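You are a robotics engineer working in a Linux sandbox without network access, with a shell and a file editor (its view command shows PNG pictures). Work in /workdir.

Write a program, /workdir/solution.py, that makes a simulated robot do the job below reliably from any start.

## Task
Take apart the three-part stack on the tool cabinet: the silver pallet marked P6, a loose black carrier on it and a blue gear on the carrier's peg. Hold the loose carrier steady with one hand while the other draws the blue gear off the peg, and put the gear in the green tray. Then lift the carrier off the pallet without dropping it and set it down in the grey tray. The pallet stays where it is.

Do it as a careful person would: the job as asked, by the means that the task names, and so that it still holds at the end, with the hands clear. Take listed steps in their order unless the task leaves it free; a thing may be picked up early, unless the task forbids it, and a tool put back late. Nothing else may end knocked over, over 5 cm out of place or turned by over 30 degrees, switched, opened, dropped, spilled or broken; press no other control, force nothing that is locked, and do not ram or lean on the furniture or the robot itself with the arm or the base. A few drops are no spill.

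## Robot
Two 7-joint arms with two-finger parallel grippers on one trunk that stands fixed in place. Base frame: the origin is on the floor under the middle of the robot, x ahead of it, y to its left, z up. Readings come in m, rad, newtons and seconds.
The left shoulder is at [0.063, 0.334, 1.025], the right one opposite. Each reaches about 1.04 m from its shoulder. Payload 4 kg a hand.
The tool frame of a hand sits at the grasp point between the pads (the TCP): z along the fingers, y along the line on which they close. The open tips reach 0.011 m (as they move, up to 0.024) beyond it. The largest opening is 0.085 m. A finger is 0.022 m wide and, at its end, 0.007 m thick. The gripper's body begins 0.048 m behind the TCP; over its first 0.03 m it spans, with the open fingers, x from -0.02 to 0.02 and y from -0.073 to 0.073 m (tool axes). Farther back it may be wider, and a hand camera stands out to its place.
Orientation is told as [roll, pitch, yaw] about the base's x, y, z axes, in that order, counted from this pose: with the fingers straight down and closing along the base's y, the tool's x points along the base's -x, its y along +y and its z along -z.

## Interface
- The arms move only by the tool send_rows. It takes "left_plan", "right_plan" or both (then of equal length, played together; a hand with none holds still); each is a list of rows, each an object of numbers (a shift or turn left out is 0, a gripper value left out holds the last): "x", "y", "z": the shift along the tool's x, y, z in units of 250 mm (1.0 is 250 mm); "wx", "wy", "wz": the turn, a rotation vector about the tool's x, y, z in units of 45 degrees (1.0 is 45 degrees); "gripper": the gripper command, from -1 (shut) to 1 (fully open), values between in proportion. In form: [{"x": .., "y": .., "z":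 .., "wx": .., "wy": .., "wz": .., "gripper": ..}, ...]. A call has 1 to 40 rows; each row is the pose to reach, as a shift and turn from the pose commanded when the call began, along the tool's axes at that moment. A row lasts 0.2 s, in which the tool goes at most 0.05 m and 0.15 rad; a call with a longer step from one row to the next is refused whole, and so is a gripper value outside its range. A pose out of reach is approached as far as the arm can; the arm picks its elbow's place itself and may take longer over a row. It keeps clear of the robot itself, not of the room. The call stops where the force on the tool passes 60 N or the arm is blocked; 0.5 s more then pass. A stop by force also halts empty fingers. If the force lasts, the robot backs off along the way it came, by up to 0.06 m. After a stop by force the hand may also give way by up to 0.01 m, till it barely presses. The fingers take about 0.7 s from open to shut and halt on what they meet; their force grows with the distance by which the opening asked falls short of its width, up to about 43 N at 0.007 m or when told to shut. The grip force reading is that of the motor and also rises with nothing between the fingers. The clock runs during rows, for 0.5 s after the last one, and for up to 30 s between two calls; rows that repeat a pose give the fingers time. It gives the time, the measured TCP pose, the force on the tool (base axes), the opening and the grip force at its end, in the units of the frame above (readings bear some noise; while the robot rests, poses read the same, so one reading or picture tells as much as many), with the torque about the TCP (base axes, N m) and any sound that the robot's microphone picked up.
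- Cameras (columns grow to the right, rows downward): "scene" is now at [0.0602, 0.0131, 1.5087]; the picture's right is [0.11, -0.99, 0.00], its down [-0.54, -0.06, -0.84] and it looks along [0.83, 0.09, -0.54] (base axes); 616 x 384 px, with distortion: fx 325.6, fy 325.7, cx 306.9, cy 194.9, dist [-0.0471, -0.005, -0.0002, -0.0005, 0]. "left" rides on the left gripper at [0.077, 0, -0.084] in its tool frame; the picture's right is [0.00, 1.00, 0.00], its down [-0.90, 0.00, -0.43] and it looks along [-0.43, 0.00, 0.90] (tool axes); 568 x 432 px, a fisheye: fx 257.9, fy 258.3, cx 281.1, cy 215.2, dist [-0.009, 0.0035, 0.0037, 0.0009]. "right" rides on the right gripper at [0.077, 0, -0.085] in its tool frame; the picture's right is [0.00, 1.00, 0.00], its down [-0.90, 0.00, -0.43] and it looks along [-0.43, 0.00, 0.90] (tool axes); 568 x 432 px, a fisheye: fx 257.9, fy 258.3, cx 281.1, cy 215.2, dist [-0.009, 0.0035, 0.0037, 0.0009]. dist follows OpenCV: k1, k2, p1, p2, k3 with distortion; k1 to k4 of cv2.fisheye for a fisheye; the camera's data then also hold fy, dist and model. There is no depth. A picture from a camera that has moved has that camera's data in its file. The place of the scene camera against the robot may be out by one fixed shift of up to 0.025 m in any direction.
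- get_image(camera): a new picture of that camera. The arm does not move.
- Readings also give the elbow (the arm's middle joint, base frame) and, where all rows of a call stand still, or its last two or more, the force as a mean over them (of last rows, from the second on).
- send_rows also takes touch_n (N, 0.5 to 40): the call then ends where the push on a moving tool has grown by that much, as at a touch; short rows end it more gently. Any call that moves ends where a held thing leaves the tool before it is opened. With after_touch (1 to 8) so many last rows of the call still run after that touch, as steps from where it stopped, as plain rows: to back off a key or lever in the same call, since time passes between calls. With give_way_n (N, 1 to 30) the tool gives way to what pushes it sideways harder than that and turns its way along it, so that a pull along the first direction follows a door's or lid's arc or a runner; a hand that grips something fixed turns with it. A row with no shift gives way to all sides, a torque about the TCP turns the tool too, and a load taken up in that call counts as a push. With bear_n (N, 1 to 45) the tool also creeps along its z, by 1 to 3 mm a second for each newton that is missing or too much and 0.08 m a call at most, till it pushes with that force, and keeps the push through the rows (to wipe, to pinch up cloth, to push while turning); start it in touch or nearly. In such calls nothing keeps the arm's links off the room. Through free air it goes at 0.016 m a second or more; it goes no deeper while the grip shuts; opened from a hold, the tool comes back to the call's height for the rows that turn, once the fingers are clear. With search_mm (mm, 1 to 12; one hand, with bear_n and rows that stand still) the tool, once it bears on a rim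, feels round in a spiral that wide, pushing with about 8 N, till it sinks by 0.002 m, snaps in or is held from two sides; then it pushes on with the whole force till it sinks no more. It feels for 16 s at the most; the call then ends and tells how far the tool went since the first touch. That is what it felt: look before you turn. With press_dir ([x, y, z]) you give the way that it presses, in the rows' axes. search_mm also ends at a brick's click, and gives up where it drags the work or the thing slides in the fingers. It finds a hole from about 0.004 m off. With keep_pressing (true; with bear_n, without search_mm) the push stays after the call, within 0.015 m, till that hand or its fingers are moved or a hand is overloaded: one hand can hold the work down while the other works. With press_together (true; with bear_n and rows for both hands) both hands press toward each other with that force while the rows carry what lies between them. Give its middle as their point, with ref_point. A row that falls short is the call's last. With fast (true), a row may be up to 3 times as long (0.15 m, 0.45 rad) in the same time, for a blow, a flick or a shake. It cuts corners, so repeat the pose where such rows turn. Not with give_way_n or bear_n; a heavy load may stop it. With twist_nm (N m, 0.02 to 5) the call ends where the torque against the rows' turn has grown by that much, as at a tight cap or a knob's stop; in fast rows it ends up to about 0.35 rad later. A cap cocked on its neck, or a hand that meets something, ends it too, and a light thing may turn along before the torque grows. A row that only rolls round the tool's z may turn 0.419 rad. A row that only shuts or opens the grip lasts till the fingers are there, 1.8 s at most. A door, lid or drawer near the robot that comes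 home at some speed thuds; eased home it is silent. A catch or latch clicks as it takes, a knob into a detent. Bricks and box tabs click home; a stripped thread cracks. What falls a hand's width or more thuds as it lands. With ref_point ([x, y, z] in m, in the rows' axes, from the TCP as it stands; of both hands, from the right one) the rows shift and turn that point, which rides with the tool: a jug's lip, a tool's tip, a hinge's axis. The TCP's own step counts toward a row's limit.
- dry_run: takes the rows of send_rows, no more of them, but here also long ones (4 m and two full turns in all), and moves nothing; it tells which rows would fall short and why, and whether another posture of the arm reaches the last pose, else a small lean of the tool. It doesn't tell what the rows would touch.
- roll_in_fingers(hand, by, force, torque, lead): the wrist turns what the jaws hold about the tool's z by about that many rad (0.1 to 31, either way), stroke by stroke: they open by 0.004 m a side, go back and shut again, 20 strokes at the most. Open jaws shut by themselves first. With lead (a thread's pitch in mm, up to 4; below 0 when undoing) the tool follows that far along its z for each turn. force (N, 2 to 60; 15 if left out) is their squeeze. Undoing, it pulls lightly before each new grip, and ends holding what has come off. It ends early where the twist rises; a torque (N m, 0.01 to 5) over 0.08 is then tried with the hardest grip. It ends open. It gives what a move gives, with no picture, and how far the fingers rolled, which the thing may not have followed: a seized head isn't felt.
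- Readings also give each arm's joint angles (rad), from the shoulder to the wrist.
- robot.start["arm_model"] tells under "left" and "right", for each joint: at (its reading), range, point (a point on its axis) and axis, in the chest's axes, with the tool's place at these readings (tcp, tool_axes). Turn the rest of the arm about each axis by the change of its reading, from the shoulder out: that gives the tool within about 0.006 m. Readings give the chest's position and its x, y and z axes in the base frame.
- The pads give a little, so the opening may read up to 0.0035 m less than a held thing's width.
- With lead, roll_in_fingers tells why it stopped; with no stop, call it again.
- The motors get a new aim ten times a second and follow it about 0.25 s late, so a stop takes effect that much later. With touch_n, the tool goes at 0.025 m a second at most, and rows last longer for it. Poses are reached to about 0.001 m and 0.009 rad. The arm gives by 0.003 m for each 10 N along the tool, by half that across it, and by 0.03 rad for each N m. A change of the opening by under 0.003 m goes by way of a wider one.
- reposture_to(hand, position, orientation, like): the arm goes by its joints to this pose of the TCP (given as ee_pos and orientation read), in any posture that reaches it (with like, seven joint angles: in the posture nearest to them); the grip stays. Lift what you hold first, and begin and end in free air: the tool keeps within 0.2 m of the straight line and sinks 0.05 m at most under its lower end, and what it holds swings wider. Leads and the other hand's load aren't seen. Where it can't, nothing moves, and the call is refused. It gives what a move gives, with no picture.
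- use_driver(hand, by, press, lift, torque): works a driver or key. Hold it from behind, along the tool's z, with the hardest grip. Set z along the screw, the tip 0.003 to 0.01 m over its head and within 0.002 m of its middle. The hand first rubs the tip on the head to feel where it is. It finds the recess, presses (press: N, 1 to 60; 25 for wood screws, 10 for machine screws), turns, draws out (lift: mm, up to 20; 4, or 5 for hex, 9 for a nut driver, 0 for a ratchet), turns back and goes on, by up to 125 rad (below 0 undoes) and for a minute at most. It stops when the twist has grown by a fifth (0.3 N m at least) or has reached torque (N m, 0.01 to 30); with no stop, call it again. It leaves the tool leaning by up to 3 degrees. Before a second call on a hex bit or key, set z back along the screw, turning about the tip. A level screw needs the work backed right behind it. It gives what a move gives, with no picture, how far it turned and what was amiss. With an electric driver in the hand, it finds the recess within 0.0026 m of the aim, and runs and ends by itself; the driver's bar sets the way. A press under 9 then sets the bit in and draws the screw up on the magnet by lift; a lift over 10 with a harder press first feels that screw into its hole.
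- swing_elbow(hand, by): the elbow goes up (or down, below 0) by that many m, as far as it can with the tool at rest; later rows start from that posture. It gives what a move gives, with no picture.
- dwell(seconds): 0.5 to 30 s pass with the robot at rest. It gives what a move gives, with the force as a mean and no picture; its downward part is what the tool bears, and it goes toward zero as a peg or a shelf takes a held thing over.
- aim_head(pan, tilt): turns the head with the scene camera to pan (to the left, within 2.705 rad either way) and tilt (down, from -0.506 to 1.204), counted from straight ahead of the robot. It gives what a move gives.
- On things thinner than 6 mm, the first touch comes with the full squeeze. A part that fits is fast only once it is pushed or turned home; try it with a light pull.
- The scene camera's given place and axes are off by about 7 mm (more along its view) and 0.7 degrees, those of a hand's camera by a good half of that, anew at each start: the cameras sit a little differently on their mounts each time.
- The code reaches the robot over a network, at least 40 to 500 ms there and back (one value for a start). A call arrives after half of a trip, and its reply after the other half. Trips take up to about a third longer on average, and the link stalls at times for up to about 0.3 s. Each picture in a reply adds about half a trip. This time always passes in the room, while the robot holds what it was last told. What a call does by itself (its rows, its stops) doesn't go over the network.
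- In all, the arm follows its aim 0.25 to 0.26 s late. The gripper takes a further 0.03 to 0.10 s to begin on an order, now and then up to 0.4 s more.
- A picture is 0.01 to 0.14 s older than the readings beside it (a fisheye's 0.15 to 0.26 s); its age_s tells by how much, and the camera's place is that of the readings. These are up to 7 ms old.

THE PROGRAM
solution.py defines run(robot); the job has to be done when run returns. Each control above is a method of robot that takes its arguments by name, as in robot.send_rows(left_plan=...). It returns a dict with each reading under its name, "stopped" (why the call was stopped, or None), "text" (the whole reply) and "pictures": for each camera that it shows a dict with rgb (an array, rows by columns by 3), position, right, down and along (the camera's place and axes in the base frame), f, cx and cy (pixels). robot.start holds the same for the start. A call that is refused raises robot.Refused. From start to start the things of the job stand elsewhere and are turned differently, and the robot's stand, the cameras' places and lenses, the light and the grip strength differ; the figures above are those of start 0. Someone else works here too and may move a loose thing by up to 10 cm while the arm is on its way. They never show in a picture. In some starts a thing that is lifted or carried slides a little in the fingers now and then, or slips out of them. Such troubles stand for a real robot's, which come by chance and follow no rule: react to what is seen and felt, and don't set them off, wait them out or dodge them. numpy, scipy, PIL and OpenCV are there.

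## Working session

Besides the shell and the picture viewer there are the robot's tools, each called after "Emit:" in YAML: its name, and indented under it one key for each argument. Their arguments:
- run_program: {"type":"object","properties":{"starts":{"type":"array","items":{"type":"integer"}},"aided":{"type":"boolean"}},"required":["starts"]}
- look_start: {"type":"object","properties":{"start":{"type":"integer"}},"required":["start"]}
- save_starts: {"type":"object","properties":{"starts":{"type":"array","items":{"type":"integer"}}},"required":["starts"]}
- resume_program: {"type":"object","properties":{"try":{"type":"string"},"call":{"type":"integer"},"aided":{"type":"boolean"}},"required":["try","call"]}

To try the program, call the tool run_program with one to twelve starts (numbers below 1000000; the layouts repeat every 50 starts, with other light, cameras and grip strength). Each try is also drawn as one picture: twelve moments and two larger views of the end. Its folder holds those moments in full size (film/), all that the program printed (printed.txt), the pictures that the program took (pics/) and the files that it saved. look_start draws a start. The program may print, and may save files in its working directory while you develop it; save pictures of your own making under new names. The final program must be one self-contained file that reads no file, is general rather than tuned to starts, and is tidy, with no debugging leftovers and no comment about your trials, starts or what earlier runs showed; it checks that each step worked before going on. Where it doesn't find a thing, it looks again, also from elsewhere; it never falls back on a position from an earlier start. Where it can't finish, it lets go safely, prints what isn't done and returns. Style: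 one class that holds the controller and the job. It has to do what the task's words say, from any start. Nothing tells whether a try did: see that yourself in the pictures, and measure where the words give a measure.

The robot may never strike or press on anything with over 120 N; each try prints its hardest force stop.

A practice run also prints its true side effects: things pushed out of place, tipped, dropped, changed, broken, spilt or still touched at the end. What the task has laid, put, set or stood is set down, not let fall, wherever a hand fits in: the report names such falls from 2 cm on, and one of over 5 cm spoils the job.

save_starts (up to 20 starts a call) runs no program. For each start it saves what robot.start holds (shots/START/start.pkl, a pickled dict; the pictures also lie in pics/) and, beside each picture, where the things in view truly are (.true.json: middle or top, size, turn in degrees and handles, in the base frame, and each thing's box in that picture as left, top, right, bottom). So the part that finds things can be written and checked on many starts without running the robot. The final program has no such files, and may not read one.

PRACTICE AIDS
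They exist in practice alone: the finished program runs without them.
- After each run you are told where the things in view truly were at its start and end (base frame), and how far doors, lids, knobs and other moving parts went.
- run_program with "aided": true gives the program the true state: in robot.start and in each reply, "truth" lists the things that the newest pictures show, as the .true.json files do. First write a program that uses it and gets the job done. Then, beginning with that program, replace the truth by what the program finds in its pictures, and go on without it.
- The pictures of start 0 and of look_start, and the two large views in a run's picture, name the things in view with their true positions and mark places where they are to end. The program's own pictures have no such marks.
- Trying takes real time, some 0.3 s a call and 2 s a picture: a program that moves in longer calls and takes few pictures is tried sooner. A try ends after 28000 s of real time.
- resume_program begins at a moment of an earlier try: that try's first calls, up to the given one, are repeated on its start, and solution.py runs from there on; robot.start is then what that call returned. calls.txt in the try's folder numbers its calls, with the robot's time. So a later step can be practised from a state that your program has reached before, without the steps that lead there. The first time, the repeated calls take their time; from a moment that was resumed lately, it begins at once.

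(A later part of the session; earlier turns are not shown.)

Emit:
run_program:
  starts: [21,1,3,5,6,7,8,9,10,11,12,13]
  aided: true

```text
start 21: the program ran to its end; ended at 141 s after 76 calls; force stops 0; side effects: none; picture: runs/010_start21/film.png
truly, at the start (base frame, m): gear carrier middle [0.828, 0.05, 1.01], turned 0.0 degrees; 12-tooth trial gear middle [0.828, 0.05, 1.02], turned 0.0 degrees; regrind tray top [0.75, -0.155, 0.964], turned -107.0 degrees; regrind tray middle [0.75, -0.155, 0.995], turned -107.0 degrees
truly, at the end (base frame, m): gear carrier middle [0.77, -0.139, 0.976], turned -12.0 degrees; 12-tooth trial gear middle [0.88, 0.291, 0.982], turned 38.0 degrees; good tray top [0.932, 0.3, 0.964], turned 4.0 degrees; regrind tray top [0.75, -0.155, 0.964], turned -107.0 degrees; regrind tray middle [0.75, -0.155, 0.995], turned -107.0 degrees
truly, parts that move: top tool cabinet drawer slides from 0 (shut) to 375 (open) mm: 0 at the start, 0 to 0 on the way, 0 at the end; second tool cabinet drawer slides from 0 (shut) to 375 (open) mm: 0 at the start, 0 to 0 on the way, 0 at the end; third tool cabinet drawer slides from 0 (shut) to 375 (open) mm: 0 at the start, 0 to 0 on the way, 0 at the end

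start 1: the program ran to its end; ended at 133 s after 76 calls; force stops 0; side effects: none; picture: runs/010_start1/film.png
truly, at the start (base frame, m): gear carrier middle [0.8, -0.017, 1.01], turned 0.0 degrees; 12-tooth trial gear middle [0.8, -0.017, 1.02], turned 0.0 degrees; good tray top [0.762, 0.19, 0.964], turned -129.0 degrees; regrind tray top [0.763, -0.209, 0.964], turned -118.0 degrees
truly, at the end (base frame, m): gear carrier middle [0.771, -0.195, 0.976], turned -17.0 degrees; 12-tooth trial gear middle [0.78, 0.188, 0.982], turned 25.0 degrees; good tray top [0.762, 0.19, 0.964], turned -129.0 degrees; regrind tray top [0.763, -0.209, 0.964], turned -118.0 degrees; regrind tray middle [0.763, -0.209, 0.995], turned -118.0 degrees; passed-parts tray middle [0.762, 0.19, 0.995], turned -129.0 degrees
truly, parts that move: top tool cabinet drawer slides from 0 (shut) to 375 (open) mm: 0 at the start, 0 to 0 on the way, 0 at the end; second tool cabinet drawer slides from 0 (shut) to 375 (open) mm: 0 at the start, 0 to 0 on the way, 0 at the end; third tool cabinet drawer slides from 0 (shut) to 375 (open) mm: 0 at the start, 0 to 0 on the way, 0 at the end

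start 3: the program ran to its end; ended at 103 s after 55 calls; force stops 0; side effects: none; picture: runs/010_start3/film.png
truly, at the start (base frame, m): gear carrier middle [0.724, -0.05, 1.01], turned 0.0 degrees; 12-tooth trial gear middle [0.724, -0.05, 1.02], turned 0.0 degrees; regrind tray top [0.812, -0.268, 0.964], turned 60.0 degrees; passed-parts tray middle [0.718, 0.163, 0.995], turned -103.0 degrees; conveyor pallet middle [0.724, -0.05, 0.989], turned 0.0 degrees
truly, at the end (base frame, m): gear carrier middle [0.725, -0.05, 1.01], turned 0.0 degrees; 12-tooth trial gear middle [0.721, 0.16, 0.982], turned 30.0 degrees; good tray top [0.718, 0.163, 0.964], turned -103.0 degrees; regrind tray top [0.812, -0.268, 0.964], turned 60.0 degrees; conveyor pallet middle [0.724, -0.05, 0.989], turned 0.0 degrees; passed-parts tray middle [0.718, 0.163, 0.995], turned -103.0 degrees; top tool cabinet drawer middle [0.659, -0.05, 0.852], slid to 0.0 (shut 0.0, open 0.375); 10-tooth gear middle [0.904, 0.08, 0.978], turned 0.0 degrees; regrind tray middle [0.812, -0.268, 0.995], turned 60.0 degrees; second tool cabinet drawer middle [0.659, -0.05, 0.726], slid to 0.0 (shut 0.0, open 0.375)
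truly, parts that move: top tool cabinet drawer slides from 0 (shut) to 375 (open) mm: 0 at the start, 0 to 0 on the way, 0 at the end; second tool cabinet drawer slides from 0 (shut) to 375 (open) mm: 0 at the start, 0 to 0 on the way, 0 at the end; third tool cabinet drawer slides from 0 (shut) to 375 (open) mm: 0 at the start, 0 to 0 on the way, 0 at the end
o(hand, *self.over(hand, pick, 0.045), 0.045)
    ~~~~~~~^^^^^^^^^^^^^^^^^^^^^^^^^^^^^^^^^^^^^^^^^^^^
  File "solution.py", line 198, in go
    raise self.Stuck(f'the {hand} hand did not get to {np.round(position, 3)}')
<run_path>.StackJob.Stuck: the right hand did not get to [ 0.725 -0.051  1.076]

start 5: the program ran to its end; ended at 145 s after 77 calls; force stops 0; side effects: none; picture: runs/010_start5/film.png
truly, at the start (base frame, m): gear carrier middle [0.8, 0.025, 1.01], turned 0.0 degrees; 12-tooth trial gear middle [0.8, 0.025, 1.02], turned 0.0 degrees; passed-parts tray middle [0.708, 0.218, 0.995], turned -99.0 degrees
truly, at the end (base frame, m): gear carrier middle [0.799, -0.177, 0.976], turned -62.0 degrees; 12-tooth trial gear middle [0.72, 0.215, 0.982], turned 35.0 degrees; good tray top [0.708, 0.218, 0.964], turned -99.0 degrees; regrind tray top [0.785, -0.18, 0.964], turned 11.0 degrees; passed-parts tray middle [0.708, 0.218, 0.995], turned -99.0 degrees; regrind tray middle [0.785, -0.18, 0.995], turned 11.0 degrees
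truly, parts that move: top tool cabinet drawer slides from 0 (shut) to 375 (open) mm: 0 at the start, 0 to 0 on the way, 0 at the end; second tool cabinet drawer slides from 0 (shut) to 375 (open) mm: 0 at the start, 0 to 0 on the way, 0 at the end; third tool cabinet drawer slides from 0 (shut) to 375 (open) mm: 0 at the start, 0 to 0 on the way, 0 at the end

start 6: the program ran to its end; ended at 148 s after 76 calls; force stops 0; side effects: none; picture: runs/010_start6/film.png
truly, at the start (base frame, m): gear carrier middle [0.75, 0.022, 1.01], turned 0.0 degrees; 12-tooth trial gear middle [0.75, 0.022, 1.02], turned 0.0 degrees; good tray top [0.649, 0.283, 0.964], turned -3.0 degrees; regrind tray top [0.715, -0.182, 0.964], turned -101.0 degrees; passed-parts tray middle [0.649, 0.283, 0.995], turned -3.0 degrees; regrind tray middle [0.715, -0.182, 0.995], turned -101.0 degrees
truly, at the end (base frame, m): gear carrier middle [0.717, -0.17, 0.976], turned -3.0 degrees; 12-tooth trial gear middle [0.659, 0.269, 0.982], turned -12.0 degrees; good tray top [0.649, 0.283, 0.964], turned -3.0 degrees; regrind tray top [0.715, -0.182, 0.964], turned -101.0 degrees; passed-parts tray middle [0.649, 0.283, 0.995], turned -3.0 degrees; regrind tray middle [0.715, -0.182, 0.995], turned -101.0 degrees
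truly, parts that move: top tool cabinet drawer slides from 0 (shut) to 375 (open) mm: 0 at the start, 0 to 0 on the way, 0 at the end; second tool cabinet drawer slides from 0 (shut) to 375 (open) mm: 0 at the start, 0 to 0 on the way, 0 at the end; third tool cabinet drawer slides from 0 (shut) to 375 (open) mm: 0 at the start, 0 to 0 on the way, 0 at the end

start 7: the program ran to its end; ended at 156 s after 76 calls; force stops 0; side effects: none; picture: runs/010_start7/film.png
truly, at the start (base frame, m): gear carrier middle [0.727, 0.0, 1.01], turned 0.0 degrees; 12-tooth trial gear middle [0.727, 0.0, 1.02], turned 0.0 degrees; passed-parts tray middle [0.712, 0.22, 0.995], turned 83.0 degrees; conveyor pallet middle [0.727, 0.0, 0.989], turned 0.0 degrees
truly, at the end (base frame, m): gear carrier middle [0.859, -0.221, 0.976], turned -20.0 degrees; 12-tooth trial gear middle [0.715, 0.22, 0.982], turned 39.0 degrees; good tray top [0.712, 0.22, 0.964], turned 83.0 degrees; regrind tray top [0.87, -0.227, 0.964], turned -94.0 degrees; passed-parts tray middle [0.712, 0.22, 0.995], turned 83.0 degrees; regrind tray middle [0.87, -0.227, 0.995], turned -94.0 degrees
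truly, parts that move: top tool cabinet drawer slides from 0 (shut) to 375 (open) mm: 0 at the start, 0 to 0 on the way, 0 at the end; second tool cabinet drawer slides from 0 (shut) to 375 (open) mm: 0 at the start, 0 to 0 on the way, 0 at the end; third tool cabinet drawer slides from 0 (shut) to 375 (open) mm: 0 at the start, 0 to 0 on the way, 0 at the end

start 8: the program ran to its end; ended at 166 s after 76 calls; force stops 0; side effects: none; picture: runs/010_start8/film.png
truly, at the start (base frame, m): gear carrier middle [0.79, -0.05, 1.01], turned 0.0 degrees; 12-tooth trial gear middle [0.79, -0.05, 1.02], turned 0.0 degrees
truly, at the end (base frame, m): gear carrier middle [0.927, -0.294, 0.976], turned -22.0 degrees; 12-tooth trial gear middle [0.883, 0.196, 0.982], turned 9.0 degrees; good tray top [0.915, 0.205, 0.964], turned -1.0 degrees; regrind tray top [0.945, -0.291, 0.964], turned -89.0 degrees
truly, parts that move: top tool cabinet drawer slides from 0 (shut) to 375 (open) mm: 0 at the start, 0 to 0 on the way, 0 at the end; second tool cabinet drawer slides from 0 (shut) to 375 (open) mm: 0 at the start, 0 to 0 on the way, 0 at the end; third tool cabinet drawer slides from 0 (shut) to 375 (open) mm: 0 at the start, 0 to 0 on the way, 0 at the end

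start 9: the program ran to its end; ended at 161 s after 76 calls; force stops 0; side effects: none; picture: runs/010_start9/film.png
truly, at the start (base frame, m): gear carrier middle [0.762, 0.05, 1.01], turned 0.0 degrees; 12-tooth trial gear middle [0.762, 0.05, 1.02], turned 0.0 degrees; regrind tray top [0.717, -0.138, 0.964], turned -81.0 degrees; regrind tray middle [0.717, -0.138, 0.995], turned -81.0 degrees
truly, at the end (base frame, m): gear carrier middle [0.715, -0.129, 0.976], turned -8.0 degrees; 12-tooth trial gear middle [0.774, 0.259, 0.982], turned 0.0 degrees; good tray top [0.761, 0.272, 0.964], turned -172.0 degrees; regrind tray top [0.717, -0.138, 0.964], turned -81.0 degrees; passed-parts tray middle [0.761, 0.272, 0.995], turned -172.0 degrees; regrind tray middle [0.717, -0.138, 0.995], turned -81.0 degrees
truly, parts that move: top tool cabinet drawer slides from 0 (shut) to 375 (open) mm: 0 at the start, 0 to 0 on the way, 0 at the end; second tool cabinet drawer slides from 0 (shut) to 375 (open) mm: 0 at the start, 0 to 0 on the way, 0 at the end; third tool cabinet drawer slides from 0 (shut) to 375 (open) mm: 0 at the start, 0 to 0 on the way, 0 at the end

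start 10: the program ran to its end; ended at 151 s after 76 calls; force stops 0; side effects: none; picture: runs/010_start10/film.png
truly, at the start (base frame, m): gear carrier middle [0.735, 0.05, 1.01], turned 0.0 degrees; 12-tooth trial gear middle [0.735, 0.05, 1.02], turned 0.0 degrees; regrind tray top [0.803, -0.149, 0.964], turned 50.0 degrees
truly, at the end (base frame, m): gear carrier middle [0.808, -0.143, 0.976], turned -20.0 degrees; 12-tooth trial gear middle [0.766, 0.283, 0.982], turned 2.0 degrees; good tray top [0.755, 0.294, 0.964], turned -169.0 degrees; regrind tray top [0.803, -0.149, 0.964], turned 50.0 degrees; passed-parts tray middle [0.755, 0.294, 0.995], turned -169.0 degrees; regrind tray middle [0.803, -0.149, 0.995], turned 50.0 degrees
truly, parts that move: top tool cabinet drawer slides from 0 (shut) to 375 (open) mm: 0 at the start, 0 to 0 on the way, 0 at the end; second tool cabinet drawer slides from 0 (shut) to 375 (open) mm: 0 at the start, 0 to 0 on the way, 0 at the end; third tool cabinet drawer slides from 0 (shut) to 375 (open) mm: 0 at the start, 0 to 0 on the way, 0 at the end

start 11: the program ran to its end; ended at 150 s after 76 calls; force stops 0; side effects: none; picture: runs/010_start11/film.png
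truly, at the start (base frame, m): gear carrier middle [0.724, -0.05, 1.01], turned 0.0 degrees; 12-tooth trial gear middle [0.724, -0.05, 1.02], turned 0.0 degrees; good tray top [0.735, 0.202, 0.964], turned -3.0 degrees; regrind tray top [0.75, -0.256, 0.964], turned -82.0 degrees; regrind tray middle [0.75, -0.256, 0.995], turned -82.0 degrees; conveyor pallet middle [0.724, -0.05, 0.989], turned 0.0 degrees; passed-parts tray middle [0.735, 0.202, 0.995], turned -3.0 degrees
truly, at the end (base frame, m): gear carrier middle [0.75, -0.256, 0.976], turned -17.0 degrees; 12-tooth trial gear middle [0.745, 0.188, 0.982], turned -10.0 degrees; good tray top [0.735, 0.202, 0.964], turned -3.0 degrees; regrind tray top [0.75, -0.256, 0.964], turned -81.0 degrees; regrind tray middle [0.75, -0.256, 0.995], turned -81.0 degrees; passed-parts tray middle [0.735, 0.202, 0.995], turned -3.0 degrees
truly, parts that move: top tool cabinet drawer slides from 0 (shut) to 375 (open) mm: 0 at the start, 0 to 0 on the way, 0 at the end; second tool cabinet drawer slides from 0 (shut) to 375 (open) mm: 0 at the start, 0 to 0 on the way, 0 at the end; third tool cabinet drawer slides from 0 (shut) to 375 (open) mm: 0 at the start, 0 to 0 on the way, 0 at the end

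start 12: the program ran to its end; ended at 157 s after 76 calls; force stops 0; side effects: none; picture: runs/010_start12/film.png
truly, at the start (base frame, m): gear carrier middle [0.781, 0.05, 1.01], turned 0.0 degrees; 12-tooth trial gear middle [0.781, 0.05, 1.02], turned 0.0 degrees; good tray top [0.793, 0.253, 0.964], turned -175.0 degrees
truly, at the end (base frame, m): gear carrier middle [0.878, -0.156, 0.976], turned -63.0 degrees; 12-tooth trial gear middle [0.805, 0.24, 0.982], turned -5.0 degrees; good tray top [0.793, 0.253, 0.964], turned -175.0 degrees; passed-parts tray middle [0.793, 0.253, 0.995], turned -175.0 degrees
truly, parts that move: top tool cabinet drawer slides from 0 (shut) to 375 (open) mm: 0 at the start, 0 to 0 on the way, 0 at the end; second tool cabinet drawer slides from 0 (shut) to 375 (open) mm: 0 at the start, 0 to 0 on the way, 0 at the end; third tool cabinet drawer slides from 0 (shut) to 375 (open) mm: 0 at the start, 0 to 0 on the way, 0 at the end

start 13: the program ran to its end; ended at 140 s after 76 calls; force stops 0; side effects: none; picture: runs/010_start13/film.png
truly, at the start (base frame, m): gear carrier middle [0.736, 0.05, 1.01], turned 0.0 degrees; 12-tooth trial gear middle [0.736, 0.05, 1.02], turned 0.0 degrees; good tray top [0.706, 0.28, 0.964], turned 0.0 degrees; regrind tray middle [0.687, -0.155, 0.995], turned -4.0 degrees; passed-parts tray middle [0.706, 0.28, 0.995], turned 0.0 degrees
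truly, at the end (base frame, m): gear carrier middle [0.687, -0.156, 0.976], turned -54.0 degrees; 12-tooth trial gear middle [0.716, 0.265, 0.982], turned -8.0 degrees; good tray top [0.706, 0.28, 0.964], turned 0.0 degrees; regrind tray top [0.687, -0.155, 0.964], turned -4.0 degrees; passed-parts tray middle [0.706, 0.28, 0.995], turned 0.0 degrees; regrind tray middle [0.687, -0.155, 0.995], turned -4.0 degrees
truly, parts that move: top tool cabinet drawer slides from 0 (shut) to 375 (open) mm: 0 at the start, 0 to 0 on the way, 0 at the end; second tool cabinet drawer slides from 0 (shut) to 375 (open) mm: 0 at the start, 0 to 0 on the way, 0 at the end; third tool cabinet drawer slides from 0 (shut) to 375 (open) mm: 0 at the start, 0 to 0 on the way, 0 at the end
```

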